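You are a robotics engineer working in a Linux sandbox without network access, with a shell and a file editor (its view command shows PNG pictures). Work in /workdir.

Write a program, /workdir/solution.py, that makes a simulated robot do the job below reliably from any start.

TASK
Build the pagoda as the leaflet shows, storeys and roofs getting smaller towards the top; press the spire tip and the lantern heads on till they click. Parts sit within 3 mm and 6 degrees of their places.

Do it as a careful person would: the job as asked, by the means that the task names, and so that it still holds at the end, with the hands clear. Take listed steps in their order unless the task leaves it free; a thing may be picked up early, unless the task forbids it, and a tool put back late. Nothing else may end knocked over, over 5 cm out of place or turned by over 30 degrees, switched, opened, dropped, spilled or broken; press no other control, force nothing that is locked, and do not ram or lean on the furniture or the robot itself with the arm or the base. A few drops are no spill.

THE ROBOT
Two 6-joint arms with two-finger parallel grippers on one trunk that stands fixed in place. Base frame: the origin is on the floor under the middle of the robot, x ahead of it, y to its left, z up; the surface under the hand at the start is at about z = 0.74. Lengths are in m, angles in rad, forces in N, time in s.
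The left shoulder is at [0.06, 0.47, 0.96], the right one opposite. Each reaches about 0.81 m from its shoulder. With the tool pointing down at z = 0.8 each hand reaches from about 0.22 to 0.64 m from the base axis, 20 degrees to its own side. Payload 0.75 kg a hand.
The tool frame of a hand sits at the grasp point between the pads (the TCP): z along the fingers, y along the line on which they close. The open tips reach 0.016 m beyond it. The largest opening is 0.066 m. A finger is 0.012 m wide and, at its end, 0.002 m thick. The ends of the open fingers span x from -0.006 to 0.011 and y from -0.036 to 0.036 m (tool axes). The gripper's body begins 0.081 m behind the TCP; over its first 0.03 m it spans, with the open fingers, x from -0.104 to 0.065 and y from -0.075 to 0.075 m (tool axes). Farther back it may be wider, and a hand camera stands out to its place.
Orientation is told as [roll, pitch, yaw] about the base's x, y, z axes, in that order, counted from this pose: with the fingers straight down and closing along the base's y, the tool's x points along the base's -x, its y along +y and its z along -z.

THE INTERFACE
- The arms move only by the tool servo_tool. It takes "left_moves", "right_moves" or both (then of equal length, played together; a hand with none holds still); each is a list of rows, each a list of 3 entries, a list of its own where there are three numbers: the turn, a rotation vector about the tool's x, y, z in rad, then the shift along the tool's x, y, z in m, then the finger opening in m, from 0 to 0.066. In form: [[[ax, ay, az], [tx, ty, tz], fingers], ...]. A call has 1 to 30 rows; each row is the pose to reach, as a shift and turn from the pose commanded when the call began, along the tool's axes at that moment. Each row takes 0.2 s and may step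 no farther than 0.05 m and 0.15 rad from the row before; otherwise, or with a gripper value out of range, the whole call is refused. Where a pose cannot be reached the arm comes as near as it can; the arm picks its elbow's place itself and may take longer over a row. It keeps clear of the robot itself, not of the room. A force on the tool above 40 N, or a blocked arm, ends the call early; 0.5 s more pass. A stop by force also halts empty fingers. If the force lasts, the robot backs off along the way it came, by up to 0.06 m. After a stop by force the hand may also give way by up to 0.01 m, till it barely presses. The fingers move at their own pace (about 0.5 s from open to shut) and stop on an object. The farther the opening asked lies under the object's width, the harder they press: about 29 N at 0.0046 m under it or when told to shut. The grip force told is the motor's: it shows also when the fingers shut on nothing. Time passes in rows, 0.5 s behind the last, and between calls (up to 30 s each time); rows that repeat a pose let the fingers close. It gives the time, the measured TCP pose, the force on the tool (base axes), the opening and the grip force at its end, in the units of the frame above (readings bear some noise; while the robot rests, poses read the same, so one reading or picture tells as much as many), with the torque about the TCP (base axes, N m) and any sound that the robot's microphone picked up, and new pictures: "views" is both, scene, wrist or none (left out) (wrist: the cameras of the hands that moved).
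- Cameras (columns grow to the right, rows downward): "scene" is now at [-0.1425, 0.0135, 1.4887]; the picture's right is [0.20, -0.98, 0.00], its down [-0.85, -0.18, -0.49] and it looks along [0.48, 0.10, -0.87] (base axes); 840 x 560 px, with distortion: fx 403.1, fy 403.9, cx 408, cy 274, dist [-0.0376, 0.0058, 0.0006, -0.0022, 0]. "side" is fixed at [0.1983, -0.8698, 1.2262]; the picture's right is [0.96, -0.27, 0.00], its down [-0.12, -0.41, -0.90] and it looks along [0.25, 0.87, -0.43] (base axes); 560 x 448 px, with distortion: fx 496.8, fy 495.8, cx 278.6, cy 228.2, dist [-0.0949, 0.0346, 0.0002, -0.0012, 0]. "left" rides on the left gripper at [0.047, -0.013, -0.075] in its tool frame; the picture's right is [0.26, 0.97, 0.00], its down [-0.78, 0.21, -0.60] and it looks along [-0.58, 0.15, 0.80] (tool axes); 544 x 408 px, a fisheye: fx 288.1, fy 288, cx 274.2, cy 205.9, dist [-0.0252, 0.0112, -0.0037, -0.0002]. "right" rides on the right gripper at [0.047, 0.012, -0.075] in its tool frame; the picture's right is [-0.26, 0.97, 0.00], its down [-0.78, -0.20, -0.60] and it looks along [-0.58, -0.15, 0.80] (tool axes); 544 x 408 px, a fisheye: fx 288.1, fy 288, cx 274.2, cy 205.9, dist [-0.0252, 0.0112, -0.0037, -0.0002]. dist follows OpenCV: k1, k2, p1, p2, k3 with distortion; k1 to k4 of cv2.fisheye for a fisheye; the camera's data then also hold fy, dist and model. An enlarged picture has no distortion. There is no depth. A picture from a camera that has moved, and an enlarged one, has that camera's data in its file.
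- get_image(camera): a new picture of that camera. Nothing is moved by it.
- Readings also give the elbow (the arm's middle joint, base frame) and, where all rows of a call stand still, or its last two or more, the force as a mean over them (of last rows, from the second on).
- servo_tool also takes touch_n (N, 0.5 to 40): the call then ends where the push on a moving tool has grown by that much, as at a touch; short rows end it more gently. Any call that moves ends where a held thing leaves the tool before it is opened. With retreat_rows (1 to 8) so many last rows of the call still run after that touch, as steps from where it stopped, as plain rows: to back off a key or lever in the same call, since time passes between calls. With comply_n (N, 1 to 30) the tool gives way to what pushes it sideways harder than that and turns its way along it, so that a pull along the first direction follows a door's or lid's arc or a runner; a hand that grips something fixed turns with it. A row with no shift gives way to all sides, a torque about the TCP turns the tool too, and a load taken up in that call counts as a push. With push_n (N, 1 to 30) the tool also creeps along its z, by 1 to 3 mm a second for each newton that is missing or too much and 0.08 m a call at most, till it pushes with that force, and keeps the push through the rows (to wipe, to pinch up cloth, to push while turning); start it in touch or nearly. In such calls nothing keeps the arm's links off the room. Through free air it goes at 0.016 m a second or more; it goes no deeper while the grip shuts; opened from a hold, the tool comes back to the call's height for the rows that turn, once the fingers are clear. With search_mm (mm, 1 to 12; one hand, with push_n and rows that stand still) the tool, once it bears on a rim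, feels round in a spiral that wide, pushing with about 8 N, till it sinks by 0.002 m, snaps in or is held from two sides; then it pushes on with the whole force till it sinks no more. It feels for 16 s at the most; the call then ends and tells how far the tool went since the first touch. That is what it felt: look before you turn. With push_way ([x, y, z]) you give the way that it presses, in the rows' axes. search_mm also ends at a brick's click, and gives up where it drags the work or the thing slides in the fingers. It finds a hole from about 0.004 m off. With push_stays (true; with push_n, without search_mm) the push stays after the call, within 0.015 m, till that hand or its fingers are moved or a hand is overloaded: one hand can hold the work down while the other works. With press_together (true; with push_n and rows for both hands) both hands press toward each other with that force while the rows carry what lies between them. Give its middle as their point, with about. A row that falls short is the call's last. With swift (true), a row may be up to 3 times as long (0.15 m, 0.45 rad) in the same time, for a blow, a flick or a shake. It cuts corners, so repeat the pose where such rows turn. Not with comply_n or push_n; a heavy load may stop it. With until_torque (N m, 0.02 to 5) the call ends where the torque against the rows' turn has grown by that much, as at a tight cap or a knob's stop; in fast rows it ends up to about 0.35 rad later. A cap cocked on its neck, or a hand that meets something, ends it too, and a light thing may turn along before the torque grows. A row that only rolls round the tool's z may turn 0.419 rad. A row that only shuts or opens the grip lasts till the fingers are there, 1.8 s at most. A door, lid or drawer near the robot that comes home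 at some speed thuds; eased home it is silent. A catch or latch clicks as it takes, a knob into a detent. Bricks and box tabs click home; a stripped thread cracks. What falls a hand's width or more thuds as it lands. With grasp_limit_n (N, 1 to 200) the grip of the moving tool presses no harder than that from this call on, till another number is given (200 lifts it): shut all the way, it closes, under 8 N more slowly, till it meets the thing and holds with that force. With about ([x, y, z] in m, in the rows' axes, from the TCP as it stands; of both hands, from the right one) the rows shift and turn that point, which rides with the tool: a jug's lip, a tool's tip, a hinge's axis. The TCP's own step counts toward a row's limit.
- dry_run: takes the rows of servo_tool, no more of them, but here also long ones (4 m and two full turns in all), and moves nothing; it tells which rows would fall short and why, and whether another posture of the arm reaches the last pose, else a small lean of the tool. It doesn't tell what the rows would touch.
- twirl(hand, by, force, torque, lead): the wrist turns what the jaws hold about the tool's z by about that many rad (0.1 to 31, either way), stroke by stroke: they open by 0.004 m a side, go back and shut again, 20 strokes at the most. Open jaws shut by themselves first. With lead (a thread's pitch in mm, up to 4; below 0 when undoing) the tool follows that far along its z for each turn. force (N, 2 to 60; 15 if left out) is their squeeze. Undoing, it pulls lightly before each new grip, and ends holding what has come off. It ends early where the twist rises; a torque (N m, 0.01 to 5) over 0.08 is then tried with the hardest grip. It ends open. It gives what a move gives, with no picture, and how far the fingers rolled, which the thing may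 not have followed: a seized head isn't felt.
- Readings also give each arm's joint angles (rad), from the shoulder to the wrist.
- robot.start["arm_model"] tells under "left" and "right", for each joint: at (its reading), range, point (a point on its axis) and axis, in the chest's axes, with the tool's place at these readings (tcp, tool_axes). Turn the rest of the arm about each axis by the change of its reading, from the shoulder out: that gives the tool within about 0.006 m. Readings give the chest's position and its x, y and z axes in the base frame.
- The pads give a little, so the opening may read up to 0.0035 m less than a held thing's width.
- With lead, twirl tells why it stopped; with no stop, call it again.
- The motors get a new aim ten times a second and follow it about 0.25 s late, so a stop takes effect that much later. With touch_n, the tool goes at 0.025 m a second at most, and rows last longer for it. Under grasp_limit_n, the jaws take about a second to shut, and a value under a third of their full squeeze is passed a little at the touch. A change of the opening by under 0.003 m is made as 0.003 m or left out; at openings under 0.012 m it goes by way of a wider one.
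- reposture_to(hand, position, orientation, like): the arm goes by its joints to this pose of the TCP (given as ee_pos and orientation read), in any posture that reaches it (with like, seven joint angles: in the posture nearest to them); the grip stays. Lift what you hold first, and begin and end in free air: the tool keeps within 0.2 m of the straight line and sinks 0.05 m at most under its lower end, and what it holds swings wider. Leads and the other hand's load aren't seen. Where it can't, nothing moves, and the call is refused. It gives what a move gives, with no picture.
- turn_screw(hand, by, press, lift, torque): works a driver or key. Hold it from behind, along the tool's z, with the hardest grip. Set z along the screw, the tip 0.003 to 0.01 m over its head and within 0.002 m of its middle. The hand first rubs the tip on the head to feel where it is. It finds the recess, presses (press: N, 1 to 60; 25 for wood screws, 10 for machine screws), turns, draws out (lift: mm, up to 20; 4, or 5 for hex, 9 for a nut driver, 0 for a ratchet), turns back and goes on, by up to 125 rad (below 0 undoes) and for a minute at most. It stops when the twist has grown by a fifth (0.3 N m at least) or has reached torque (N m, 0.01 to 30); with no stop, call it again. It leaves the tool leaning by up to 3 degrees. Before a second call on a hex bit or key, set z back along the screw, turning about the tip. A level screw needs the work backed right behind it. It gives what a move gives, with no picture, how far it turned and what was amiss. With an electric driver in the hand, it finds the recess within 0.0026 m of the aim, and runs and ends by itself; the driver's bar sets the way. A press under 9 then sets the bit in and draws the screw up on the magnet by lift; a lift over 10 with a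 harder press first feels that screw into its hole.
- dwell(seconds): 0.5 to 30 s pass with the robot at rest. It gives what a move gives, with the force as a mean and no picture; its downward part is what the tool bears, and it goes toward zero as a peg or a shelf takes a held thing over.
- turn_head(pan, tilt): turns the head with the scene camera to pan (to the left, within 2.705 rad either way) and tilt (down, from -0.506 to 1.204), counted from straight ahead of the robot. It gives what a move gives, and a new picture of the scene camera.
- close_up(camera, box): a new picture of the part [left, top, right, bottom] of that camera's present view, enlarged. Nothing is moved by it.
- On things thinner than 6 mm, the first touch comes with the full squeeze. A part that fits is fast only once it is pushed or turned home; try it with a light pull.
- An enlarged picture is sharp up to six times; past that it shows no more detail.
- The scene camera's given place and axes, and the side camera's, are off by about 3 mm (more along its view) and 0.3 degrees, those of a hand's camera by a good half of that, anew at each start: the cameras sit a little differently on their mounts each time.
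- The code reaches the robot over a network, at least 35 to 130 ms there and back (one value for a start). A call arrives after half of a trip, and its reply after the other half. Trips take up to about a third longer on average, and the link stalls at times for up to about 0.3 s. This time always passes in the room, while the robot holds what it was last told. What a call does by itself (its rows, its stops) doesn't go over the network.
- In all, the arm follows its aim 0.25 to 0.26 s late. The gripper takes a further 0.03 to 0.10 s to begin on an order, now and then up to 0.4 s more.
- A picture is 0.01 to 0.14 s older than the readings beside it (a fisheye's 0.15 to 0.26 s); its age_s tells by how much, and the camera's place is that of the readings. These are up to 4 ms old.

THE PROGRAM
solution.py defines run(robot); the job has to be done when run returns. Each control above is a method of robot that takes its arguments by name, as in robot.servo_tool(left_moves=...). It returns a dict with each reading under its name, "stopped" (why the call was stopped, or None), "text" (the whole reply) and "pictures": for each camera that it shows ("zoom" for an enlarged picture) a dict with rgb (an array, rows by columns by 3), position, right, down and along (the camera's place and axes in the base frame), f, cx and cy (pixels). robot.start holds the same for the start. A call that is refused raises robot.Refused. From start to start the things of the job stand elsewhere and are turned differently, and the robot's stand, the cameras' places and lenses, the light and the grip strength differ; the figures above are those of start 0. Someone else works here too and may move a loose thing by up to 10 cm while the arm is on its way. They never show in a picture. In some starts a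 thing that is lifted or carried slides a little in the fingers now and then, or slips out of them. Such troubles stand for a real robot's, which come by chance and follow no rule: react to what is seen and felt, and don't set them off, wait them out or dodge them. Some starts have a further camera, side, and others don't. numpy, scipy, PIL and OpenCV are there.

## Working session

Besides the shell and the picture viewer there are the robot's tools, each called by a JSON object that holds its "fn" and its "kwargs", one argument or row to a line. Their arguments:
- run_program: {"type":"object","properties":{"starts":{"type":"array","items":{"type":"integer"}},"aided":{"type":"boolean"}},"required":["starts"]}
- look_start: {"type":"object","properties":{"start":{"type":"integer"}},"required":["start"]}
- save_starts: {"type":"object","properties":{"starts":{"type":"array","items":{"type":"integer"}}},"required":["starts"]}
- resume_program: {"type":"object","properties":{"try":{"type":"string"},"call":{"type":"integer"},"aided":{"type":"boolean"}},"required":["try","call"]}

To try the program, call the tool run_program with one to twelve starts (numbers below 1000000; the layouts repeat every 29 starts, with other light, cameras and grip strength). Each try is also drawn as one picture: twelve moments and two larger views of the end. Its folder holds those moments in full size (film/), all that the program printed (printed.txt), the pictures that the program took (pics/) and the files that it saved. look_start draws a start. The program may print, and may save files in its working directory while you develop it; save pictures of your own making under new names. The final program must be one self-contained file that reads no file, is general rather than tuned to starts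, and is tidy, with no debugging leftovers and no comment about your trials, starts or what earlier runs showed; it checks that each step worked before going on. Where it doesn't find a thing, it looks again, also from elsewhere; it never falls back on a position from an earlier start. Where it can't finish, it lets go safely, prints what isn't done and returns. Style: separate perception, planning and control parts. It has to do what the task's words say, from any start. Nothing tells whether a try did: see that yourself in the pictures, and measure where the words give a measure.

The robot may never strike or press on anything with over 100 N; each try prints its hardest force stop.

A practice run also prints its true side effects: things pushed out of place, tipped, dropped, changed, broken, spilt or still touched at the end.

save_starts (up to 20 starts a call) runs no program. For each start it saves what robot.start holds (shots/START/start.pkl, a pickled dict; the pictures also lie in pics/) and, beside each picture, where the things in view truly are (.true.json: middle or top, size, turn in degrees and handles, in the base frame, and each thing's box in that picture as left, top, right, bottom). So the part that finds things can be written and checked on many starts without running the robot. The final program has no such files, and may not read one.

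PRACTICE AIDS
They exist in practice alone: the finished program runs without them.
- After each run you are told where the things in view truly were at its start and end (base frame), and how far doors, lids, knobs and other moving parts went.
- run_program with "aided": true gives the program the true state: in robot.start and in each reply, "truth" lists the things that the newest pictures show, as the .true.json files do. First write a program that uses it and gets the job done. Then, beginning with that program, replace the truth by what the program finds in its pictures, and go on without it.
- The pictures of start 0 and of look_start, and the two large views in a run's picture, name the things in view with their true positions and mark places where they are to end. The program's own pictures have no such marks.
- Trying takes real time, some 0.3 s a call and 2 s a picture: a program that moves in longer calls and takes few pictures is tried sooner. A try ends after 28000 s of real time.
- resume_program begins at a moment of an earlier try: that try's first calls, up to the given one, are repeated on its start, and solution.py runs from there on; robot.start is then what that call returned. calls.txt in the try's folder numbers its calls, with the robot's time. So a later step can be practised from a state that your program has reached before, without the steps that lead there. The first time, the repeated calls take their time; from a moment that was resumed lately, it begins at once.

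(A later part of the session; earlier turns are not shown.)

{"fn": "run_program", "kwargs": {
  "starts": [24,1,3,5,8,12],
  "aided": true
}}

```text
start 24: the program ran to its end; ended at 846 s after 469 calls; force stops 0; side effects: pagoda storey0 is still touched; pagoda shaft0 is still touched; picture: runs/023_start24/film.png
truly, at the start (base frame, m): pagoda base middle [0.405, 0.164, 0.76], turned -83.0 degrees; stone stairs middle [0.28, 0.0, 0.761], turned -90.0 degrees; first storey middle [0.5, -0.17, 0.758], turned -90.0 degrees; first roof middle [0.516, 0.334, 0.762], turned -176.0 degrees; second storey middle [0.425, 0.0, 0.758], turned -90.0 degrees; second roof middle [0.379, 0.358, 0.762], turned -92.0 degrees; third storey middle [0.425, -0.085, 0.758], turned -90.0 degrees; third roof middle [0.558, 0.5, 0.762], turned 9.0 degrees; fourth storey middle [0.491, -0.018, 0.758], turned 56.0 degrees; fourth roof middle [0.308, 0.51, 0.762], turned -92.0 degrees; fifth storey middle [0.599, -0.12, 0.752], turned -4.0 degrees; fifth roof middle [0.416, 0.592, 0.759], turned -119.0 degrees; spire middle [0.425, -0.175, 0.777], turned -90.0 degrees; spire ring middle [0.398, -0.258, 0.746], turned 136.0 degrees; spire ring middle [0.35, -0.055, 0.752], turned -90.0 degrees; spire ring middle [0.364, -0.106, 0.752], turned -5.0 degrees
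truly, at the end (base frame, m): pagoda base middle [0.405, 0.164, 0.76], turned -83.0 degrees; stone stairs middle [0.376, 0.16, 0.761], turned -83.0 degrees; first storey middle [0.362, -0.046, 0.818], turned -21.0 degrees; first roof middle [0.516, 0.334, 0.762], turned -176.0 degrees; second storey middle [0.425, 0.0, 0.758], turned -90.0 degrees; second roof middle [0.379, 0.358, 0.762], turned -92.0 degrees; third storey middle [0.425, -0.085, 0.758], turned -90.0 degrees; third roof middle [0.558, 0.5, 0.762], turned 9.0 degrees; fourth storey middle [0.491, -0.018, 0.758], turned 56.0 degrees; fourth roof middle [0.308, 0.51, 0.762], turned -92.0 degrees; fifth storey middle [0.599, -0.12, 0.752], turned -4.0 degrees; fifth roof middle [0.416, 0.592, 0.759], turned -119.0 degrees; spire middle [0.425, -0.175, 0.777], turned -90.0 degrees; spire ring middle [0.398, -0.258, 0.746], turned 136.0 degrees; spire ring middle [0.35, -0.055, 0.752], turned -90.0 degrees; spire ring middle [0.364, -0.106, 0.752], turned -5.0 degrees
Trouble: the head 2 isn't where it was.
Trouble: the head 2 isn't where it was.
Trouble: the fingers didn't close on the post 2.
Trouble: the fingers didn't close on the post 2.
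Trouble: the fingers didn't close on the post 2.
Trouble: the fingers didn't close on the post 2.
Trouble: the post 2 isn't where it was.
Trouble: the post 2 isn't where it was.
Trouble: the post 2 isn't where it was.
Trouble: the post 2 isn't where it was.
Trouble: the right arm was stopped: out of reach.
Trouble: the left arm was stopped: stopped (left hand): the arm was blocked (hand on the other arm); the commanded pose is now the measured one.
Trouble: the right arm was stopped: out of reach.
Trouble: reposture_to was refused: it found no way there; nothing moved.
Trouble: the right arm was stopped: out of reach.
Trouble: reposture_to was refused: it found no way there; nothing moved.
Trouble: the right arm was stopped: out of reach.
Trouble: reposture_to was refused: it found no way there; nothing moved.
Trouble: the right arm was stopped: out of reach.
Traceback (most recent call last):
  File "solution.py", line 2086, in run
    b.build(); b.finish()
    ~~~~~~~^^
  File "solution.py", line 1652, in build
    self.attempt(self.recover)
    ~~~~~~~~~~~~^^^^^^^^^^^^^^
  File "solution.py", line 1656, in attempt
    action(*arguments)
    ~~~~~~^^^^^^^^^^^^
  File "solution.py", line 1969, in <lambda>
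    old=getattr(cls,name); setattr(cls,name,lambda self,*a,**k:f(old,self,*a,**k))
                                                               ~^^^^^^^^^^^^^^^^^
  File "solution.py", line 2069, in _
    if RECOVERS[0]>MAX_RECOVER: raise SystemError('too many recoveries')
                                ^^^^^^^^^^^^^^^^^^^^^^^^^^^^^^^^^^^^^^^^
SystemError: too many recoveries

calls 469 looks 76 real 1046s cpu 247s

start 1: the program ran to its end; ended at 1266 s after 841 calls; force stops 0; side effects: none; picture: runs/023_start1/film.png
truly, at the start (base frame, m): pagoda base middle [0.421, 0.079, 0.76], turned 98.0 degrees; stone stairs middle [0.286, -0.109, 0.761], turned -36.0 degrees; first storey middle [0.599, -0.284, 0.752], turned -102.0 degrees; first roof middle [0.507, 0.262, 0.762], turned -90.0 degrees; second storey middle [0.425, -0.1, 0.758], turned -90.0 degrees; second roof middle [0.368, 0.258, 0.762], turned -90.0 degrees; third storey middle [0.536, -0.363, 0.752], turned 178.0 degrees; third roof middle [0.518, 0.397, 0.762], turned -3.0 degrees; fourth storey middle [0.635, -0.183, 0.752], turned 26.0 degrees; fourth roof middle [0.293, 0.408, 0.762], turned -90.0 degrees; fifth storey middle [0.5, -0.185, 0.758], turned -90.0 degrees; fifth roof middle [0.403, 0.408, 0.765], turned -90.0 degrees; spire middle [0.425, -0.275, 0.777], turned -90.0 degrees; spire ring middle [0.35, -0.1, 0.752], turned -90.0 degrees; spire ring middle [0.361, -0.146, 0.752], turned -141.0 degrees; spire ring middle [0.491, -0.289, 0.752], turned -3.0 degrees
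truly, at the end (base frame, m): pagoda base middle [0.42, 0.078, 0.76], turned 97.0 degrees; stone stairs middle [0.451, 0.082, 0.761], turned 97.0 degrees; first storey middle [0.396, 0.075, 0.784], turned -83.0 degrees; first roof middle [0.396, 0.076, 0.804], turned -83.0 degrees; second storey middle [0.396, 0.076, 0.821], turned 7.0 degrees; second roof middle [0.397, 0.076, 0.842], turned 7.0 degrees; third storey middle [0.397, 0.076, 0.859], turned 7.0 degrees; third roof middle [0.397, 0.077, 0.879], turned 7.0 degrees; fourth storey middle [0.397, 0.077, 0.896], turned 98.0 degrees; fourth roof middle [0.398, 0.077, 0.917], turned 98.0 degrees; fifth storey middle [0.398, 0.077, 0.934], turned -82.0 degrees; fifth roof middle [0.402, 0.409, 0.765], turned -90.0 degrees; spire middle [0.425, -0.275, 0.777], turned -90.0 degrees; spire ring middle [0.35, -0.1, 0.752], turned -90.0 degrees; spire ring middle [0.361, -0.146, 0.752], turned -141.0 degrees; spire ring middle [0.491, -0.289, 0.752], turned -3.0 degrees
Trouble: the stairs isn't where it was.
Trouble: the head 1 doesn't sit right.
Trouble: no grip brings the post 1 to its seat.
Trouble: no grip brings the post 1 to its seat.
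Trouble: no grip brings the post 1 to its seat.
Trouble: no grip brings the post 1 to its seat.
Trouble: no grip brings the post 1 to its seat.
Trouble: no grip brings the post 1 to its seat.
Trouble: no grip brings the post 1 to its seat.
Trouble: no grip brings the post 1 to its seat.
Trouble: the left arm was stopped: stopped in row 6 (left hand): the held thing left the tool; the commanded pose is now the measured one.
Trouble: the left arm was stopped: stopped in row 6 (left hand): the held thing left the tool; the commanded pose is now the measured one.
Traceback (most recent call last):
  File "solution.py", line 2086, in run
    b.build(); b.finish()
    ~~~~~~~^^
  File "solution.py", line 1652, in build
    self.attempt(self.recover)
    ~~~~~~~~~~~~^^^^^^^^^^^^^^
  File "solution.py", line 1656, in attempt
    action(*arguments)
    ~~~~~~^^^^^^^^^^^^
  File "solution.py", line 1969, in <lambda>
    old=getattr(cls,name); setattr(cls,name,lambda self,*a,**k:f(old,self,*a,**k))
                                                               ~^^^^^^^^^^^^^^^^^
  File "solution.py", line 2069, in _
    if RECOVERS[0]>MAX_RECOVER: raise SystemError('too many recoveries')
                                ^^^^^^^^^^^^^^^^^^^^^^^^^^^^^^^^^^^^^^^^
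SystemError: too many recoveries

calls 841 looks 135 real 1417s cpu 191s

start 3: the program ran to its end; ended at 953 s after 617 calls; force stops 0; side effects: none; picture: runs/023_start3/film.png
truly, at the start (base frame, m): pagoda base middle [0.398, 0.116, 0.76], turned 10.0 degrees; stone stairs middle [0.362, -0.052, 0.761], turned 131.0 degrees; first storey middle [0.564, -0.206, 0.758], turned -90.0 degrees; first roof middle [0.557, 0.312, 0.762], turned -90.0 degrees; second storey middle [0.493, -0.059, 0.758], turned 80.0 degrees; second roof middle [0.35, 0.303, 0.762], turned 32.0 degrees; third storey middle [0.6, -0.303, 0.752], turned -114.0 degrees; third roof middle [0.567, 0.458, 0.762], turned -90.0 degrees; fourth storey middle [0.564, -0.036, 0.758], turned -90.0 degrees; fourth roof middle [0.351, 0.472, 0.762], turned 20.0 degrees; fifth storey middle [0.674, -0.116, 0.752], turned 144.0 degrees; fifth roof middle [0.453, 0.458, 0.765], turned -90.0 degrees; spire middle [0.489, -0.211, 0.777], turned -90.0 degrees; spire ring middle [0.414, -0.036, 0.752], turned -90.0 degrees; spire ring middle [0.43, -0.111, 0.752], turned 43.0 degrees; spire ring middle [0.491, -0.132, 0.752], turned -165.0 degrees
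truly, at the end (base frame, m): pagoda base middle [0.398, 0.116, 0.76], turned 10.0 degrees; stone stairs middle [0.403, 0.086, 0.761], turned 10.0 degrees; first storey middle [0.393, 0.14, 0.784], turned 100.0 degrees; first roof middle [0.393, 0.14, 0.804], turned 10.0 degrees; second storey middle [0.393, 0.14, 0.821], turned -170.0 degrees; second roof middle [0.393, 0.14, 0.842], turned 10.0 degrees; third storey middle [0.393, 0.14, 0.859], turned 10.0 degrees; third roof middle [0.393, 0.14, 0.879], turned -80.0 degrees; fourth storey middle [0.564, -0.036, 0.758], turned -90.0 degrees; fourth roof middle [0.351, 0.472, 0.762], turned 20.0 degrees; fifth storey middle [0.674, -0.116, 0.752], turned 144.0 degrees; fifth roof middle [0.453, 0.458, 0.765], turned -90.0 degrees; spire middle [0.489, -0.211, 0.777], turned -90.0 degrees; spire ring middle [0.414, -0.036, 0.752], turned -90.0 degrees; spire ring middle [0.43, -0.111, 0.752], turned 43.0 degrees; spire ring middle [0.491, -0.132, 0.752], turned -165.0 degrees
Trouble: no grip brings the storey 4 to its seat.
Trouble: no grip brings the storey 4 to its seat.
Trouble: no grip brings the storey 4 to its seat.
Trouble: no grip brings the storey 4 to its seat.
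Trouble: no grip brings the storey 4 to its seat.
Trouble: no grip brings the storey 4 to its seat.
Trouble: no grip brings the storey 4 to its seat.
Trouble: no grip brings the storey 4 to its seat.
Not done: storey 4, roof 4, storey 5, roof 5, spire, ring 1, ring 2, ring 3, tip.
calls 617 looks 100 real 998s cpu 106s

start 5: the program ran to its end; ended at 1058 s after 722 calls; force stops 0; side effects: none; picture: runs/023_start5/film.png
truly, at the start (base frame, m): pagoda base middle [0.454, 0.11, 0.76], turned -92.0 degrees; stone stairs middle [0.453, -0.306, 0.755], turned -25.0 degrees; first storey middle [0.55, -0.22, 0.758], turned -90.0 degrees; first roof middle [0.557, 0.312, 0.762], turned -90.0 degrees; second storey middle [0.411, -0.045, 0.758], turned 114.0 degrees; second roof middle [0.393, 0.305, 0.762], turned -28.0 degrees; third storey middle [0.475, -0.135, 0.758], turned -90.0 degrees; third roof middle [0.567, 0.458, 0.762], turned -90.0 degrees; fourth storey middle [0.556, -0.067, 0.758], turned 129.0 degrees; fourth roof middle [0.343, 0.458, 0.762], turned -90.0 degrees; fifth storey middle [0.692, -0.192, 0.752], turned 69.0 degrees; fifth roof middle [0.453, 0.458, 0.765], turned -90.0 degrees; spire middle [0.475, -0.225, 0.777], turned -90.0 degrees; spire ring middle [0.333, -0.057, 0.752], turned -113.0 degrees; spire ring middle [0.277, -0.309, 0.746], turned -133.0 degrees; spire ring middle [0.398, -0.285, 0.746], turned -88.0 degrees
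truly, at the end (base frame, m): pagoda base middle [0.454, 0.11, 0.76], turned -92.0 degrees; stone stairs middle [0.424, 0.11, 0.761], turned -91.0 degrees; first storey middle [0.48, 0.109, 0.784], turned 88.0 degrees; first roof middle [0.48, 0.109, 0.804], turned -92.0 degrees; second storey middle [0.48, 0.108, 0.821], turned 178.0 degrees; second roof middle [0.481, 0.108, 0.842], turned 89.0 degrees; third storey middle [0.481, 0.108, 0.859], turned 179.0 degrees; third roof middle [0.481, 0.108, 0.879], turned -92.0 degrees; fourth storey middle [0.481, 0.107, 0.896], turned -92.0 degrees; fourth roof middle [0.481, 0.107, 0.917], turned -1.0 degrees; fifth storey middle [0.692, -0.192, 0.752], turned 69.0 degrees; fifth roof middle [0.453, 0.458, 0.765], turned -90.0 degrees; spire middle [0.475, -0.225, 0.777], turned -90.0 degrees; spire ring middle [0.333, -0.057, 0.752], turned -113.0 degrees; spire ring middle [0.277, -0.309, 0.746], turned -133.0 degrees; spire ring middle [0.398, -0.285, 0.746], turned -88.0 degrees
Trouble: no grip brings the storey 5 to its seat.
Trouble: no grip brings the storey 5 to its seat.
Trouble: no grip brings the storey 5 to its seat.
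Trouble: no grip brings the storey 5 to its seat.
Trouble: no grip brings the storey 5 to its seat.
Trouble: no grip brings the storey 5 to its seat.
Trouble: no grip brings the storey 5 to its seat.
Trouble: no grip brings the storey 5 to its seat.
Not done: storey 5, roof 5, spire, ring 1, ring 2, ring 3, tip.
calls 722 looks 120 real 1142s cpu 121s

start 8: the program ran to its end; ended at 658 s after 375 calls; force stops 0; side effects: none; picture: runs/023_start8/film.png
truly, at the start (base frame, m): pagoda base middle [0.38, 0.265, 0.76], turned -85.0 degrees; stone stairs middle [0.301, 0.067, 0.761], turned -27.0 degrees; first storey middle [0.609, -0.07, 0.752], turned 147.0 degrees; first roof middle [0.519, 0.468, 0.762], turned -85.0 degrees; second storey middle [0.392, -0.158, 0.752], turned -140.0 degrees; second roof middle [0.38, 0.452, 0.762], turned -85.0 degrees; third storey middle [0.435, 0.017, 0.758], turned 13.0 degrees; third roof middle [0.516, 0.615, 0.762], turned -85.0 degrees; fourth storey middle [0.5, 0.1, 0.758], turned -90.0 degrees; fourth roof middle [0.293, 0.595, 0.762], turned -85.0 degrees; fifth storey middle [0.516, 0.03, 0.758], turned -85.0 degrees; fifth roof middle [0.402, 0.605, 0.765], turned -85.0 degrees; spire middle [0.425, -0.075, 0.777], turned -90.0 degrees; spire ring middle [0.383, 0.114, 0.752], turned 72.0 degrees; spire ring middle [0.35, 0.045, 0.752], turned -90.0 degrees; spire ring middle [0.279, -0.059, 0.752], turned -151.0 degrees
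truly, at the end (base frame, m): pagoda base middle [0.38, 0.265, 0.76], turned -85.0 degrees; stone stairs middle [0.35, 0.262, 0.761], turned -85.0 degrees; first storey middle [0.609, -0.07, 0.752], turned 147.0 degrees; first roof middle [0.519, 0.468, 0.762], turned -85.0 degrees; second storey middle [0.392, -0.158, 0.752], turned -140.0 degrees; second roof middle [0.38, 0.452, 0.762], turned -85.0 degrees; third storey middle [0.435, 0.017, 0.758], turned 13.0 degrees; third roof middle [0.516, 0.615, 0.762], turned -85.0 degrees; fourth storey middle [0.5, 0.1, 0.758], turned -90.0 degrees; fourth roof middle [0.293, 0.595, 0.762], turned -85.0 degrees; fifth storey middle [0.516, 0.03, 0.758], turned -85.0 degrees; fifth roof middle [0.402, 0.605, 0.765], turned -85.0 degrees; spire middle [0.425, -0.075, 0.777], turned -90.0 degrees; spire ring middle [0.383, 0.114, 0.752], turned 72.0 degrees; spire ring middle [0.35, 0.045, 0.752], turned -90.0 degrees; spire ring middle [0.279, -0.059, 0.752], turned -151.0 degrees
Trouble: the stairs isn't where it was.
Trouble: the head 2 isn't where it was.
Trouble: the head 2 isn't where it was.
Trouble: the head 2 isn't where it was.
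Trouble: the head 2 isn't where it was.
Trouble: the head 2 isn't where it was.
Trouble: the head 2 isn't where it was.
Trouble: the head 2 isn't where it was.
Trouble: the head 2 isn't where it was.
Trouble: no grip brings the storey 1 to its seat.
Trouble: no grip brings the storey 1 to its seat.
Trouble: no grip brings the storey 1 to its seat.
Trouble: no grip brings the storey 1 to its seat.
Trouble: no grip brings the storey 1 to its seat.
Traceback (most recent call last):
  File "solution.py", line 2086, in run
    b.build(); b.finish()
    ~~~~~~~^^
  File "solution.py", line 1652, in build
    self.attempt(self.recover)
    ~~~~~~~~~~~~^^^^^^^^^^^^^^
  File "solution.py", line 1656, in attempt
    action(*arguments)
    ~~~~~~^^^^^^^^^^^^
  File "solution.py", line 1969, in <lambda>
    old=getattr(cls,name); setattr(cls,name,lambda self,*a,**k:f(old,self,*a,**k))
                                                               ~^^^^^^^^^^^^^^^^^
  File "solution.py", line 2069, in _
    if RECOVERS[0]>MAX_RECOVER: raise SystemError('too many recoveries')
                                ^^^^^^^^^^^^^^^^^^^^^^^^^^^^^^^^^^^^^^^^
SystemError: too many recoveries

calls 375 looks 62 real 729s cpu 140s

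start 12: the program ran to its end; ended at 1763 s after 1072 calls; force stops 0; side effects: none; picture: runs/023_start12/film.png
truly, at the start (base frame, m): pagoda base middle [0.413, 0.245, 0.76], turned -90.0 degrees; stone stairs middle [0.28, 0.1, 0.761], turned -90.0 degrees; first storey middle [0.5, -0.07, 0.758], turned -90.0 degrees; first roof middle [0.5, 0.449, 0.762], turned 98.0 degrees; second storey middle [0.425, 0.1, 0.758], turned -90.0 degrees; second roof middle [0.364, 0.465, 0.762], turned -86.0 degrees; third storey middle [0.408, 0.03, 0.758], turned -173.0 degrees; third roof middle [0.541, 0.579, 0.762], turned -97.0 degrees; fourth storey middle [0.5, 0.1, 0.758], turned -90.0 degrees; fourth roof middle [0.271, 0.68, 0.757], turned -3.0 degrees; fifth storey middle [0.521, 0.026, 0.758], turned -60.0 degrees; fifth roof middle [0.384, 0.595, 0.765], turned 93.0 degrees; spire middle [0.425, -0.075, 0.777], turned -90.0 degrees; spire ring middle [0.351, 0.068, 0.752], turned -100.0 degrees; spire ring middle [0.517, -0.151, 0.746], turned -70.0 degrees; spire ring middle [0.316, 0.001, 0.752], turned 15.0 degrees
truly, at the end (base frame, m): pagoda base middle [0.414, 0.245, 0.76], turned -90.0 degrees; stone stairs middle [0.384, 0.246, 0.761], turned -90.0 degrees; first storey middle [0.439, 0.245, 0.784], turned -90.0 degrees; first roof middle [0.439, 0.245, 0.804], turned 90.0 degrees; second storey middle [0.44, 0.245, 0.821], turned 0.0 degrees; second roof middle [0.44, 0.246, 0.842], turned 180.0 degrees; third storey middle [0.44, 0.246, 0.859], turned 90.0 degrees; third roof middle [0.44, 0.246, 0.879], turned 90.0 degrees; fourth storey middle [0.441, 0.245, 0.896], turned 0.0 degrees; fourth roof middle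 [0.441, 0.245, 0.916], turned 180.0 degrees; fifth storey middle [0.441, 0.245, 0.933], turned -90.0 degrees; fifth roof middle [0.441, 0.245, 0.956], turned 0.0 degrees; spire middle [0.441, 0.245, 0.99], turned -146.0 degrees; spire ring middle [0.441, 0.245, 0.981], turned -90.0 degrees; spire ring middle [0.441, 0.245, 1.005], turned 106.0 degrees; spire ring middle [0.441, 0.245, 0.993], turned 53.0 degrees
Trouble: the head 1 doesn't sit right.
Trouble: no grip brings the post 1 to its seat.
Trouble: the post 1 isn't where it was.
Trouble: the post 1 isn't where it was.
Trouble: the post 1 isn't where it was.
Trouble: the post 1 isn't where it was.
Trouble: the post 1 isn't where it was.
Trouble: the post 1 isn't where it was.
Trouble: the post 1 isn't where it was.
Trouble: the spire doesn't sit right.
Trouble: the spire isn't where it was.
Not done: post 1, head 1.
calls 1072 looks 196 real 2321s cpu 383s
```

```bash
cd /workdir && grep -v "look[0-9]* " runs/023_start24/log.txt | cut -c1-330 | head -90
```

```text
[  13    85] SURVEY missing [] 25s
[  13    85] PICK stairs left [285.  -3. 779.] lean0 o43 q[-1.13  0.82  1.25  0.    1.07 -1.14]
[  22   110]   approach up [0.5 1.0 -3.2] [-0.2 -0.1 -0.4] n 3 tilt [0.1 0.1 -0.2]
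[  25   112]   grasp w-1.0 [-0.8 0.1 0.2 0.1 0.1 -0.4]
[  26   114] MOUNT stairs left [380. 159. 779.] lean0 o43 q[-0.77  0.6   1.68 -0.    0.86 -0.89]
[  39   130]   approach up [-1.1 1.0 -4.0] [-0.3 -0.5 -0.7] [0.0 0.6 0.0] [0.4 -0.2 -0.7] n 8 tilt [0.0 0.0 -0.2]
[  44   135]   lower [0.4 0.0 -10.8]2 [0.2 -0.6 -5.9]2 [-0.4 -0.3 -2.5]5 [-0.4 -0.3 -2.5]6 [-0.6 -0.2 -2.4]14 tilt [-0.1 0.0 -0.1]
[  49   140]   seat stairs [-0.0 0.4 -1.3] tilt 0.2 truth err ('[0.3 -1.0 -0.6 0.3]', 0)
[  51   148] PICK post 1 right [ 411. -200.  782.] lean0 o23 q[ 0.66  0.58  1.7  -0.    0.86 -0.19]
[  60   160]   approach up [-0.2 -0.2 0.2] n 4 tilt [-0.0 -0.0 0.1]
[  63   164]   grasp w-1.4 [0.5 0.4 0.5 -0.0 0.1 -0.1]
[  64   168] PUT_DOWN post 1 right [288.  -6. 781.] lean0 o23 q[1.11 0.79 1.29 0.   1.06 1.11]
[  70   182]   lower [0.7 0.7 -8.3]4 [0.6 0.6 -8.2]9 tilt [0.1 -0.3 0.1]
[  74   188] RECOVER
[  85   201] SURVEY missing [] 1s
[  85   201] PICK post 1 left [287.  -6. 782.] lean0 o23 q[-1.12  0.82  1.23 -0.    1.09 -1.38]
[  94   214]   approach up [0.4 -0.1 -2.1] [0.5 -0.0 1.3] n 3 tilt [-0.1 -0.0 0.1]
[  97   217]   grasp w-1.4 [0.2 1.4 1.5 -0.1 0.2 -0.0]
[  98   219] MOUNT post 1 left [331. 213. 780.] lean0 o23 q[-0.76  0.43  2.01  0.    0.71  0.69]
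[ 107   235]   approach up [-0.9 0.5 -4.1] [-0.4 -0.2 -0.8] n 4 tilt [0.1 0.2 -0.0]
[ 111   239]   lower [-0.2 -0.1 -10.7]1 [-0.1 0.6 -6.7]2 [-0.4 0.7 -3.6]5 [-0.7 1.0 -3.1]12 tilt [0.3 0.2 -0.4]
[ 116   246]   seat post 1 [0.1 0.5 0.1] tilt 0.4 truth err None
[ 116   246] PICK post 2 left [308. -76. 781.] lean15 o23 q[-1.07  1.    0.89 -0.25  1.11 -2.06]
[ 127   258]   approach up [0.5 -2.6 0.8] [1.0 -5.6 0.7] [0.8 -4.1 -2.3] [0.3 -0.6 1.3] n 6 tilt [-0.2 -0.3 -0.0]
[ 130   261]   grasp w-1.4 [0.6 -0.3 1.0 0.2 -0.3 -0.0]
[ 131   264] MOUNT post 2 left [345.  87. 780.] lean15 o23 q[-1.    0.8   1.31  0.18  1.23  0.64]
[ 141   282]   approach up [0.8 0.1 -3.2] [-0.1 0.1 0.7] n 4 tilt [-0.1 -0.1 -0.3]
[ 145   286]   lower [0.1 -0.2 -9.3]2 [0.6 -0.3 -4.7]3 [0.6 -0.2 -3.5]6 [0.4 0.0 -3.6]10 tilt [-0.2 0.1 0.1]
[ 150   292]   seat post 2 [-0.4 0.2 0.4] tilt 0.4 truth err None
[ 150   293] PICK head 1 left [288. 362. 767.] lean15 o36 q[-0.36  0.34  2.31 -0.16  0.74 -0.3 ]
[ 162   306]   approach up [-2.0 0.7 -4.0] [-0.5 1.0 0.5] [-0.5 0.1 -0.5] n 5 tilt [0.1 0.0 -0.1]
[ 165   309]   grasp w-2.2 [0.8 -0.2 0.5 0.2 0.2 0.1]
[ 166   312] MOUNT head 1 left [331. 212. 797.] lean15 o36 q[-0.84  0.5   1.82  0.17  1.05  0.51]
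[ 176   330]   approach up [0.1 -1.6 -1.7] [0.3 0.4 0.3] n 4 tilt [0.0 0.2 0.1]
[ 179   334]   lower [-0.4 -0.3 -11.5]3 [-0.5 1.1 -10.3]5 [-0.4 1.0 -9.3]7 tilt [0.2 0.3 -0.0]
[ 182   338] REPLY None ['heard: snap']
[ 189   349]   press w22.3 [-0.3 -0.5 3.8]10 [-0.0 -1.1 3.1]11 [-0.5 -1.0 0.8]10* [-2.4 -0.5 -1.3]14* [-2.2 -1.7 -1.7]16* [-4.2 -2.6 -3.5]16* [-3.0 -2.3 -6.2]15* [-3.0 -2.0 -6.5]13* [-3.0 -2.0 -6.5]11* [-3.1 -1.8 -6.4]10*
[ 194   355]   seat head 1 [-0.2 0.5 -0.1] tilt 1.0 truth err None
[ 196   363] PICK head 2 right [ 324. -154.  765.] lean30 o36 q[ 1.01  0.8   1.44 -0.28  1.36 -0.45]
[ 204   374]   approach up [-0.0 -1.7 -2.3] [0.5 -0.1 0.4] n 3 tilt [-0.1 0.2 0.0]
[ 207   377]   grasp w-2.2 [0.1 0.3 -0.3 -0.4 0.4 0.2]
[ 208   381] MOUNT head 2 right [346.  86. 796.] lean30 o36 q[0.99 0.91 1.1  0.49 0.77 2.15]
[ 223   410]   approach up [-0.7 1.8 -0.1] [0.5 0.5 0.3] [0.7 0.7 0.9] [-0.3 -0.6 0.1] n 8 tilt [-0.2 0.1 0.1]
[ 227   415]   lower [-0.3 -0.1 -12.7]4 [0.1 -0.1 -11.9]4 [-0.7 -0.5 -10.9]6 [-1.9 -0.3 -10.4]7 tilt [-0.1 0.3 0.2]
[ 232   423]   press w22.6 [3.1 -2.2 5.2]12 [4.3 -2.9 4.5]13 [5.0 -6.3 0.8]14 [5.4 -6.4 0.8]11 [5.2 -6.6 0.9]7
[ 236   431] PRINT Trouble: the head 2 isn't where it was.
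[ 236   431] RECOVER
[ 247   446]   seat head 2 [-1.8 -3.4 6.3] tilt 16.0 truth err None
[ 247   447] SURVEY missing [] 2s
[ 247   447] PRESS head 2
[ 260   467]   approach up [1.0 -1.3 -2.3] [-1.2 1.0 -2.0] [0.9 -0.1 1.4] [0.2 -0.7 0.5] n 8 tilt [-0.1 -0.2 -0.2]
[ 276   487]   press w5.5 [-0.3 1.4 6.8]1 [0.3 0.6 6.4]2 [-0.2 0.3 3.9]3 [-0.4 0.5 3.5]4 [-0.7 2.0 3.0]7 [-0.2 1.4 2.5]9 [-0.5 1.8 1.7]10 [-0.1 0.6 -0.0]12 [-0.8 1.4 -0.9]14 [-0.2 0.3 -1.7]15 [0.3 0.0 -1.9]19 [0.2 0.2 -2.0]22 [0.4 0.4 -2.2]23 [-14.8 12.8 -28.8]1
[ 280   492] PRINT Trouble: the head 2 isn't where it was.
[ 280   492] RECOVER
[ 290   536] SURVEY missing ['head 2'] 23s
[ 290   553] PICK post 2 left [362. 114. 769.] lean30 o23 q[-0.65  0.72  1.6  -0.64  0.98 -1.08]
[ 300   583]   approach up [-1.0 -1.3 -1.9] [1.1 -1.1 0.5] [0.6 -0.4 0.6] n 5 tilt [-0.4 0.1 -0.0]
[ 305   590] PRINT Trouble: the fingers didn't close on the post 2.
[ 305   590] RECOVER
[ 315   624] SURVEY missing ['head 2'] 21s
[ 315   639] PICK post 2 left [364. 117. 769.] lean30 o23 q[-0.64  0.72  1.6  -0.64  0.98 -1.08]
[ 323   665]   approach up [-0.9 -1.6 -2.3] [0.9 -0.9 0.3] n 3 tilt [-0.2 -0.2 0.3]
[ 328   672] PRINT Trouble: the fingers didn't close on the post 2.
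[ 328   672] RECOVER
[ 338   694] SURVEY missing ['head 2'] 9s
[ 338   704] PICK post 2 left [362. 118. 771.] lean29 o23 q[-0.65  0.69  1.65 -0.67  0.92 -1.13]
[ 346   725]   approach up [-1.1 -0.9 -2.3] [0.0 -0.0 -0.6] n 3 tilt [0.1 0.2 0.1]
[ 351   731] PRINT Trouble: the fingers didn't close on the post 2.
[ 351   731] RECOVER
[ 361   742]   seat head 2 [-3.4 0.9 5.3] tilt 91.8 truth err None
[ 361   742] SURVEY missing [] 1s
[ 361   756] PICK post 2 left [362. 118. 771.] lean29 o23 q[-0.65  0.69  1.65 -0.67  0.91 -1.14]
[ 369   778]   approach up [0.4 -1.2 -1.9] [0.7 -0.0 0.1] n 3 tilt [0.2 -0.1 0.1]
[ 376   784] PRINT Trouble: the fingers didn't close on the post 2.
[ 376   784] RECOVER
[ 386   795] SURVEY missing [] 1s
[ 386   812] PICK post 2 left [352. 107. 774.] lean1 o23 q[-0.9   0.66  1.58  0.01  0.91  1.25]
[ 396   838]   approach up [1.2 -0.3 -2.3] [0.4 -1.0 0.8] [0.3 0.0 0.1] n 5 tilt [0.1 -0.2 0.1]
[ 401   842]   grasp w-1.4 [-0.7 0.5 -0.0 -0.0 -0.0 -0.1]
[ 402   857] PUT_DOWN post 2 left [322.  -5. 765.] lean0 o23 q[-1.07  0.91  1.12 -0.    1.11  1.29]
[ 404   872] PRINT Trouble: the post 2 isn't where it was.
[ 404   872] RECOVER
[ 413   883] SURVEY missing [] 1s
[ 413   896] PUT_DOWN post 2 left [286.  -7. 765.] lean0 o23 q[-1.13  0.86  1.23 -0.    1.06  1.23]
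[ 415   913] PRINT Trouble: the post 2 isn't where it was.
[ 415   913] RECOVER
[ 424   923] SURVEY missing [] 1s
[ 424   936] PUT_DOWN post 2 left [322.  -5. 765.] lean0 o23 q[-1.07  0.91  1.12 -0.    1.11  1.29]
[ 426   952] PRINT Trouble: the post 2 isn't where it was.
[ 426   952] RECOVER
```

```bash
cd /workdir && for s in 1 3 5 8 12; do echo "=== $s"; grep -v "look[0-9]* " runs/023_start$s/log.txt | awk '/MOUNT (head|tip)|PRESS/{p=1} /PICK|PUT_DOWN/{p=0} p' | cut -c1-420 | head -24; done
```

```text
=== 1
[ 211   395] MOUNT head 1 left [496.  22. 800.] lean15 o36 q[-0.81  1.    0.84  0.05  1.04 -0.17]
[ 232   428]   approach up [3.1 -1.0 1.3] [0.7 0.1 1.3] [-0.4 -0.5 0.2] [1.5 2.6 -3.4] [-1.7 -1.0 -1.0] [-0.6 -0.7 -0.0] n 14 tilt [-0.1 -0.0 0.1]
[ 235   432]   lower [1.3 1.8 -11.5]5 [-2.3 -3.4 -4.9]3 [-3.9 -3.9 -0.2]4 tilt [-0.2 0.2 -0.6]
[ 236   433]   press w22.9 [-0.6 5.4 -11.5]3
[ 241   441]   seat head 1 [5.5 0.2 -14.5] tilt 4.9 truth err None
[ 241   441] PRINT Trouble: the head 1 doesn't sit right.
[ 241   441] RECOVER
[ 252   471] SURVEY missing [] 17s
[ 252   472] PRINT Trouble: no grip brings the post 1 to its seat.
[ 252   472] RECOVER
[ 260   486] SURVEY missing [] 2s
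[ 260   487] PRINT Trouble: no grip brings the post 1 to its seat.
[ 260   487] RECOVER
[ 268   497] SURVEY missing [] 2s
[ 268   499] PRINT Trouble: no grip brings the post 1 to its seat.
[ 268   499] RECOVER
[ 276   508] SURVEY missing [] 2s
[ 276   509] PRINT Trouble: no grip brings the post 1 to its seat.
[ 276   509] RECOVER
[ 284   517] SURVEY missing [] 2s
[ 284   518] PRINT Trouble: no grip brings the post 1 to its seat.
[ 284   518] RECOVER
[ 292   527] SURVEY missing [] 2s
[ 292   528] PRINT Trouble: no grip brings the post 1 to its seat.
=== 3
[ 160   304] MOUNT head 1 left [348.  34. 799.] lean0 o36 q[-0.99  0.78  1.25  0.    1.11  0.67]
[ 174   333]   approach up [0.1 -0.6 -1.7] [0.4 -0.8 0.9] [0.6 0.9 0.2] [0.1 0.4 -1.0] n 7 tilt [-0.1 -0.1 -0.0]
[ 180   339]   lower [0.1 0.8 -12.6]3 [-0.5 1.3 -11.8]5 [-0.7 1.8 -11.3]6 [-1.5 2.4 -10.0]9 [0.1 0.4 -8.8]10 [-0.4 0.9 -8.5]12 tilt [0.3 0.3 -0.1]
[ 182   342] REPLY None ['heard: snap']
[ 187   351]   press w20.5 [0.2 -0.2 3.7]14 [-1.9 2.1 -1.0]14* [-1.7 1.1 -1.4]16* [-3.0 1.6 -2.6]18* [-3.5 1.3 -2.9]19* [-3.6 1.2 -9.7]12* [-3.5 1.5 -9.8]9*
[ 192   358]   seat head 1 [0.8 0.2 0.0] tilt 1.8 truth err None
[ 233   437] MOUNT head 2 left [471.  64. 799.] lean15 o36 q[-0.71  0.88  1.09 -0.25  1.04 -2.07]
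[ 244   458]   approach up [0.3 0.2 -1.8] [0.7 -0.2 -0.7] [-0.2 0.3 -0.3] n 5 tilt [0.2 0.0 0.2]
[ 248   462]   lower [-0.5 -0.5 -12.6]3 [-0.4 0.5 -11.8]5 [-0.7 0.8 -11.3]6 [-1.1 0.8 -10.8]7 tilt [-0.0 0.5 0.1]
[ 253   471] REPLY None ['heard: snap']
[ 254   472]   press w21.6 [0.3 0.3 5.8]11 [0.8 0.3 4.8]13 [0.3 3.4 0.6]13 [1.0 4.5 -1.5]14 [0.6 7.1 -6.2]14* [0.7 7.1 -6.3]10*
[ 259   479]   seat head 2 [-0.1 0.7 0.7] tilt 4.1 truth err None
=== 5
[ 158   297] MOUNT head 1 left [396. 170. 798.] lean15 o36 q[-0.66  0.69  1.44 -0.16  1.22 -0.55]
[ 168   316]   approach up [0.7 -1.2 -0.8] [0.3 -0.1 0.3] n 4 tilt [0.1 0.2 0.1]
[ 174   322]   lower [-0.4 0.4 -12.9]4 [-1.8 1.4 -12.3]6 [-2.7 2.0 -9.8]4 [-2.6 0.2 -8.9]6 [-1.5 -0.9 -7.7]10 [-2.6 -2.3 -6.8]9 tilt [-0.3 0.6 0.3]
[ 175   323] REPLY None ['heard: snap']
[ 181   333]   press w22.3 [2.0 3.1 0.1]11* [1.3 2.9 -0.9]16* [1.9 4.2 -1.5]16* [1.9 5.7 -3.0]18* [0.9 4.4 -5.3]16* [0.9 4.2 -5.4]13* [0.8 4.2 -5.4]10*
[ 186   338]   seat head 1 [0.2 0.0 0.1] tilt 1.1 truth err None
[ 201   365] MOUNT head 2 right [387.  47. 799.] lean15 o36 q[ 0.96  0.97  0.9   0.16  1.06 -0.64]
[ 211   388]   approach up [2.1 -0.3 -1.4] [-0.2 -0.1 0.2] n 4 tilt [0.0 0.1 -0.1]
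[ 215   392]   lower [-0.4 -0.5 -12.4]3 [-1.0 -1.5 -11.9]4 [-1.3 -1.8 -11.5]6 [-0.5 0.1 -10.8]9 tilt [-0.2 0.0 -0.1]
[ 220   399] REPLY None ['heard: snap']
[ 224   405]   press w22.5 [0.7 -1.0 5.2]11 [0.7 -1.0 5.1]14 [0.8 -2.6 3.7]17 [0.9 -2.7 3.4]18 [2.3 -5.5 -2.3]18* [2.4 -5.4 -2.4]18* [2.7 -5.0 -2.6]18* [3.6 -5.3 -3.2]12* [3.8 -6.0 -3.4]9*
[ 229   413]   seat head 2 [1.4 2.7 -0.5] tilt 11.4 truth err None
[ 229   413] PRESS head 2
[ 242   435]   approach up [0.7 -0.0 -2.1] [1.6 -0.6 1.7] [-0.4 0.4 -1.0] n 5 tilt [0.0 0.1 0.1]
[ 257   456]   press w7.1 [-0.3 -0.6 3.4]0* [-0.5 -0.2 2.9]3* [-1.1 -0.2 2.5]5* [-1.1 -0.3 2.4]7* [-1.4 0.2 2.2]8* [-1.7 0.8 2.0]13* [-1.4 0.3 1.6]15* [-1.3 0.3 1.6]18* [-1.1 0.4 1.3]18* [-1.0 0.3 1.2]18* [-0.7 -0.1 1.2]15* [-0.4 -0.1 1.4]12* [-0.6 0.2 1.3]9*
[ 262   463]   seat head 2 [0.8 -0.8 -0.4] tilt 1.6 truth err None
=== 8
[ 194   366] MOUNT head 1 left [308. 325. 796.] lean30 o36 q[-0.37  0.46  2.01 -0.25  1.17 -0.31]
[ 207   388]   approach up [-2.8 1.5 -3.0] [-1.2 -0.8 -0.3] [-0.2 -0.1 -0.2] n 6 tilt [0.2 0.0 0.2]
[ 210   391]   lower [0.3 -0.4 -11.5]4 [-0.2 0.3 -10.3]8 [0.2 -0.4 -9.8]14 tilt [-0.2 0.0 -0.3]
[ 214   396] REPLY None ['heard: snap']
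[ 219   404]   press w22.8 [0.1 0.3 4.4]15 [0.3 0.3 4.0]17 [0.3 0.6 3.4]20 [1.0 1.6 -0.7]17* [1.7 2.2 -1.2]20* [1.7 2.1 -1.3]19* [2.1 2.1 -1.4]21* [1.9 1.8 -1.2]15* [1.6 1.5 -1.0]11*
[ 224   410]   seat head 1 [1.1 -0.9 -0.0] tilt 1.5 truth err None
=== 12
[ 160   328] MOUNT head 1 left [354. 306. 801.] lean0 o36 q[-0.51  0.29  2.15 -0.    0.7  -0.49]
[ 170   349]   approach up [0.9 -0.6 -2.1] [-0.3 0.3 0.2] n 4 tilt [-0.1 -0.2 -0.2]
[ 172   351]   lower [0.3 -0.4 -11.0]2 [-2.0 0.5 -10.4]10 tilt [0.2 0.3 -0.4]
[ 181   363]   press w23.2 [3.1 -0.6 6.1]13 [1.3 0.5 6.0]16 [1.3 0.5 4.6]18 [0.3 0.9 4.8]20 [-0.4 0.7 4.6]23 [-6.7 3.1 -1.0]18 [-8.1 3.5 -1.1]14 [-8.0 3.1 -1.1]12 [-8.1 3.1 -1.1]10
[ 186   370]   seat head 1 [0.9 -10.5 1.3] tilt 5.1 truth err None
[ 186   370] PRINT Trouble: the head 1 doesn't sit right.
[ 186   370] RECOVER
[ 196   397] SURVEY missing ['post 1'] 17s
[ 196   397] SEARCH post 1
[ 202   431] PRINT Trouble: no grip brings the post 1 to its seat.
[ 202   431] RECOVER
[ 212   447] SURVEY missing [] 6s
[ 317   751] MOUNT head 2 left [356. 180. 796.] lean30 o36 q[-0.63  0.74  1.45 -0.3   1.4  -0.51]
[ 329   783]   approach up [-0.6 -0.4 -3.1] [0.2 0.0 -0.0] n 4 tilt [-0.1 0.1 -0.0]
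[ 332   787]   lower [-0.2 0.1 -12.0]4 [-0.1 0.1 -10.9]7 [-0.1 -0.5 -10.4]11 tilt [0.2 -0.1 0.2]
[ 335   791] REPLY None ['heard: snap']
[ 341   801]   press w22.8 [1.4 1.7 5.2]14 [2.0 2.0 4.6]18 [2.1 2.5 0.1]17* [3.0 3.0 -0.3]20* [3.4 2.8 -0.5]18* [2.8 2.5 -0.5]18* [2.6 2.4 -0.5]13* [2.5 2.3 -0.4]11* [2.3 2.4 -0.3]8*
[ 346   808]   seat head 2 [-1.0 0.2 0.3] tilt 1.4 truth err None
[ 346   808] RECOVER
[ 356   822] SURVEY missing ['post 1'] 5s
[ 996  2003] MOUNT tip left [ 436.  240. 1026.] lean41 o29 q[-0.76 -0.04  1.9   0.67  0.84  2.06]
[ 999  2023] PRINT Trouble: the spire isn't where it was.
[ 999  2023] RECOVER
[1009  2059] SURVEY missing ['post 1'] 3s
```

```bash
cd /workdir && grep -v "look[0-9]* " runs/023_start12/log.txt | awk '/PICK spire/{p=1} p' | cut -c1-330 | head -70
```

```text
[ 711  1385] PICK spire left [419. -74. 791.] lean30 o19 q[-1.06  0.99  0.96  0.36  0.75  2.42]
[ 722  1400]   approach up [2.0 -2.9 1.8] [4.7 -2.6 0.7] [-0.1 -1.1 1.0] [3.3 -2.5 -1.4] [-0.1 -0.3 0.4] n 6 tilt [-0.0 -0.2 0.1]
[ 725  1409]   grasp w-0.3 [-0.0 0.0 0.3 -0.0 0.1 -0.0]
[ 726  1412] MOUNT spire left [ 445.  250. 1005.] lean30 o19 q[-0.3   0.18  1.62 -0.53  1.23 -1.72]
[ 737  1440]   approach up [-0.1 -0.0 -0.0] n 4 tilt [0.0 -0.0 -0.1]
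[ 745  1461]   lower [0.1 -0.6 -18.2]3 [-0.1 -0.4 -14.7]3 [0.3 -0.6 -10.8]3 [0.5 0.1 -6.9]4 [-0.7 0.7 -5.0]5 [-1.3 0.8 -5.0]6 [-1.8 -2.5 -2.6]7 [-1.2 -7.4 2.6]8 tilt [-1.7 0.5 0.6]
[ 750  1476]   seat spire [-2.3 0.8 -3.4] tilt 3.2 truth err ('[2.4 -3.3 -2.3 0.0]', 0)
[ 750  1476] PRINT Trouble: the spire doesn't sit right.
[ 750  1476] RECOVER
[ 760  1491] SURVEY missing ['post 1'] 5s
[ 760  1491] PICK spire left [ 444.  237. 1019.] lean1 o19 q[-0.55  0.31  1.29  0.02  1.54  1.04]
[ 768  1511]   approach up [0.4 0.5 -3.0] [-0.3 -0.5 0.6] n 3 tilt [-0.0 -0.1 -0.0]
[ 771  1519]   grasp w-0.3 [0.4 0.5 0.7 0.1 0.1 0.0]
[ 772  1523] MOUNT spire left [ 444.  237. 1018.] lean0 o19 q[-0.55  0.31  1.29  0.01  1.54  1.03]
[ 784  1544]   approach up [-0.2 -0.1 -2.6] [-0.2 -0.9 -0.1] [0.5 0.2 0.8] [-0.3 -0.1 0.1] n 7 tilt [-0.0 -0.2 -0.1]
[ 790  1561]   lower [-0.5 -0.7 -17.6]3 [0.0 -0.2 -13.8]2 [0.5 0.3 -10.3]2 [1.0 0.8 -5.4]2 [0.5 1.3 -1.7]6 [0.4 0.9 -0.7]6 tilt [0.1 -0.0 0.4]
[ 795  1574]   seat spire [0.2 -0.0 -2.0] tilt 1.0 truth err ('[2.4 -4.1 -1.2 0.0]', 0)
[ 795  1575] PICK ring 1 left [353.  61. 767.] lean0 o34 q[-0.95  0.78  1.37  0.    0.99  0.77]
[ 802  1584]   approach up [-0.1 0.1 -2.3] [0.2 -0.9 1.0] n 3 tilt [-0.1 0.1 0.3]
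[ 805  1587]   grasp w-1.1 [1.1 -0.0 -0.2 0.1 0.3 0.4]
[ 806  1589] MOUNT ring 1 left [444. 238. 997.] lean1 o34 q[-0.55  0.32  1.35  0.01  1.47  1.04]
[ 822  1615]   approach up [0.6 0.3 -3.6] [0.1 -0.6 -0.2] [-0.1 -0.7 -0.2] [-0.7 0.2 -0.0] [0.3 -0.2 0.1] n 10 tilt [0.1 0.0 0.1]
[ 839  1642]   lower [-0.1 -0.6 -47.4]2 [-0.2 -0.4 -42.8]3 [0.3 -0.3 -39.6]3 [0.8 0.0 -39.6]4 [-0.2 -0.1 -34.9]4 [-0.3 -0.9 -31.0]4 [-0.0 -0.6 -28.7]1 [0.4 1.2 -27.3]2 [0.3 0.2 -23.6]2 [0.1 -0.7 -20.9]1 [0.5 0.4 -16.8]2 [-0.0 0.8 -13.2]2 [0.4 0.9 -10.5]2 [0.5 0.9 -9.0]2 [0.5 1.1 -7.3]1 [0.4 0.4 -3.5]2 [-0.4 -0.1 -3.2]7 tilt [0.1
[ 844  1654]   seat ring 1 [-0.0 0.1 1.1] tilt 1.0 truth err ('[2.5 -3.5 1.8 0.0]', 0)
[ 844  1654] PICK ring 2 left [316.  -6. 767.] lean0 o34 q[-1.08  0.9   1.13  0.    1.11  1.1 ]
[ 851  1664]   approach up [0.4 -0.6 -1.3] [0.1 0.3 0.8] n 3 tilt [-0.2 0.1 0.2]
[ 854  1667]   grasp w-1.1 [-1.5 0.6 -0.7 -0.0 -0.3 0.0]
[ 855  1669] MOUNT ring 2 left [ 444.  235. 1010.] lean0 o34 q[-0.55  0.31  1.32 -0.    1.5   1.04]
[ 864  1689]   approach up [0.0 1.4 2.0] n 3 tilt [0.1 -0.5 0.0]
[ 880  1723]   lower [0.9 1.3 -38.2]2 [-0.1 0.7 -34.6]3 [0.0 -0.4 -34.4]1 [-0.6 -0.5 -30.4]4 [-0.1 -1.0 -30.2]3 [-0.4 -0.9 -25.8]3 [-0.4 -0.8 -25.7]2 [-0.3 -0.8 -19.3]0 [-0.4 -1.1 -19.2]2 [-0.5 -0.3 -15.4]3 [-0.1 0.6 -12.2]3 [0.3 0.4 -12.6]2 [-0.4 0.2 -7.5]1 [-0.7 -0.5 -7.7]2 [-0.9 0.1 -3.5]3 [-1.2 0.3 -3.1]8 tilt [-0.1 0.4 -0.3
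[ 885  1740]   seat ring 2 [0.6 1.3 0.6] tilt 1.0 truth err ('[2.7 -4.8 1.6 0.0]', 0)
[ 887  1752] PICK ring 3 right [ 517. -153.  761.] lean0 o34 q[ 0.61  0.97  1.01 -0.01  1.16 -1.35]
[ 895  1763]   approach up [0.3 -0.9 -3.2] [0.7 -0.2 0.6] n 3 tilt [-0.1 0.0 -0.5]
[ 898  1766]   grasp w-1.1 [0.2 -0.2 -0.2 -0.0 -0.0 -0.1]
[ 899  1772] PUT_DOWN ring 3 right [262.  -1. 768.] lean0 o34 q[ 1.16  0.8   1.33 -0.    1.01  1.43]
[ 906  1789]   lower [-0.7 1.1 -9.6]2 [-0.8 1.0 -8.2]6 [-0.8 0.9 -8.2]13 tilt [-0.1 0.0 0.1]
[ 913  1803] PICK ring 3 left [264.  -3. 767.] lean0 o34 q[-1.16  0.81  1.31  0.    1.02 -0.64]
[ 922  1819]   approach up [-0.1 1.2 -2.6] [0.2 -0.1 0.0] n 3 tilt [-0.0 0.1 -0.3]
[ 925  1822]   grasp w-1.5 [1.4 0.9 0.2 -0.4 0.3 -0.1]
[ 926  1825] MOUNT ring 3 left [ 444.  237. 1021.] lean0 o34 q[-0.55  0.31  1.29  0.01  1.54  1.04]
[ 940  1850]   approach up [0.5 -0.9 -1.3] [-0.1 0.7 -1.9] [0.1 0.2 -1.6] [0.2 0.6 -0.4] n 8 tilt [0.1 0.1 0.1]
[ 947  1872]   lower [-0.4 0.8 -24.0]3 [-0.7 -0.6 -20.5]3 [-0.5 -0.6 -17.0]3 [0.1 -0.9 -12.7]4 [-0.2 -0.7 -8.7]2 [-0.3 -0.6 -4.4]3 [-1.9 0.2 -1.9]11 tilt [0.2 0.5 -0.0]
[ 952  1889]   seat ring 3 [-0.7 0.6 2.6] tilt 2.7 truth err ('[1.8 -3.6 2.4 0.0]', 0)
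[ 954  1909] PICK tip right [ 388. -150.  760.] lean0 o29 q[ 0.77  0.66  1.63 -0.    0.83  0.18]
[ 964  1923]   approach up [-0.5 0.0 -3.6] [1.0 0.6 0.6] [1.0 0.7 0.6] n 5 tilt [0.2 -0.3 0.2]
[ 967  1926]   grasp w-1.5 [1.7 -0.4 1.1 0.1 0.2 -0.2]
[ 968  1937] PUT_DOWN tip right [340. -36. 765.] lean0 o29 q[ 1.    0.82  1.3  -0.    1.02 -2.14]
[ 975  1961]   lower [-0.1 0.0 -9.6]2 [-0.3 0.2 -7.1]6 [-0.4 0.0 -7.1]6 tilt [0.1 -0.0 -0.0]
[ 982  1976] PICK tip left [336. -37. 765.] lean45 o29 q[-1.31  0.98  1.21  0.95  1.   -1.9 ]
[ 992  1996]   approach up [7.7 -3.1 -2.4] [3.4 -1.5 1.2] [6.5 -3.8 1.9] [-1.0 -0.4 0.1] n 4 tilt [-0.0 -0.3 0.5]
[ 995  1999]   grasp w-1.1 [-1.2 -0.1 -0.1 0.1 -0.2 -0.5]
[ 996  2003] MOUNT tip left [ 436.  240. 1026.] lean41 o29 q[-0.76 -0.04  1.9   0.67  0.84  2.06]
[ 999  2023] PRINT Trouble: the spire isn't where it was.
[ 999  2023] RECOVER
[1009  2059] SURVEY missing ['post 1'] 3s
[1009  2060] MOUNT tip left [ 435.  240. 1027.] lean42 o29 q[-0.76 -0.05  1.92  0.69  0.81  2.03]
[1022  2137]   approach up [0.9 -1.6 -4.1] [0.4 0.0 -0.6] [0.3 0.0 -0.5] n 6 tilt [0.0 -0.1 -0.1]
[1027  2161]   lower [-0.4 0.7 -12.8]3 [-0.9 2.4 -11.3]4 [-1.8 1.1 -10.6]6 [-0.3 2.0 -8.9]9 [1.2 2.6 -8.1]11 tilt [1.2 -0.2 -0.5]
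[1028  2167] REPLY None ['heard: snap']
[1030  2180]   press w16.3 [-4.8 -3.0 0.2]12* [-6.3 -3.2 -1.0]15* [-6.3 -3.2 -0.8]11*
[1035  2207]   seat tip [-0.8 -2.8 -0.4] tilt 2.0 truth err None
[1035  2207] PRESS tip
[1043  2222]   approach up [-1.1 -0.7 -1.9] [-0.3 0.5 0.5] n 4 tilt [-0.3 0.2 0.5]
[1045  2229] REPLY stopped in row 5 (left hand): the held thing left the tool; the commanded pose is now the measured one ['stopped in row 5 (left hand): the held thing left the tool; the commanded pose is now the measured one']
[1057  2290]   press w8.0 [0.2 -0.7 4.9]1* [-0.6 -1.3 3.0]2* [-1.1 -0.9 2.4]4* [-0.5 -1.3 1.3]8* [-0.9 -1.0 0.8]10* [-1.5 -0.2 0.1]11* [-0.3 -1.1 -0.2]18* [-0.3 -1.1 -0.2]17* [-0.4 -0.3 -0.4]18* [-0.3 -0.3 -0.4]18* [-0.5 -0.2 -0.3]12* [-0.0 -0.6 -0.1]10*
[1062  2305]   seat tip [0.9 -0.2 -1.3] tilt 2.4 truth err None
[1062  2305] RECOVER
[1072  2321] SURVEY missing ['post 1'] 5s
[1072  2321] PRINT Not done: post 1, head 1.
[1072  2321] PRINT calls 1072 looks 196 real 2321s cpu 383s
```

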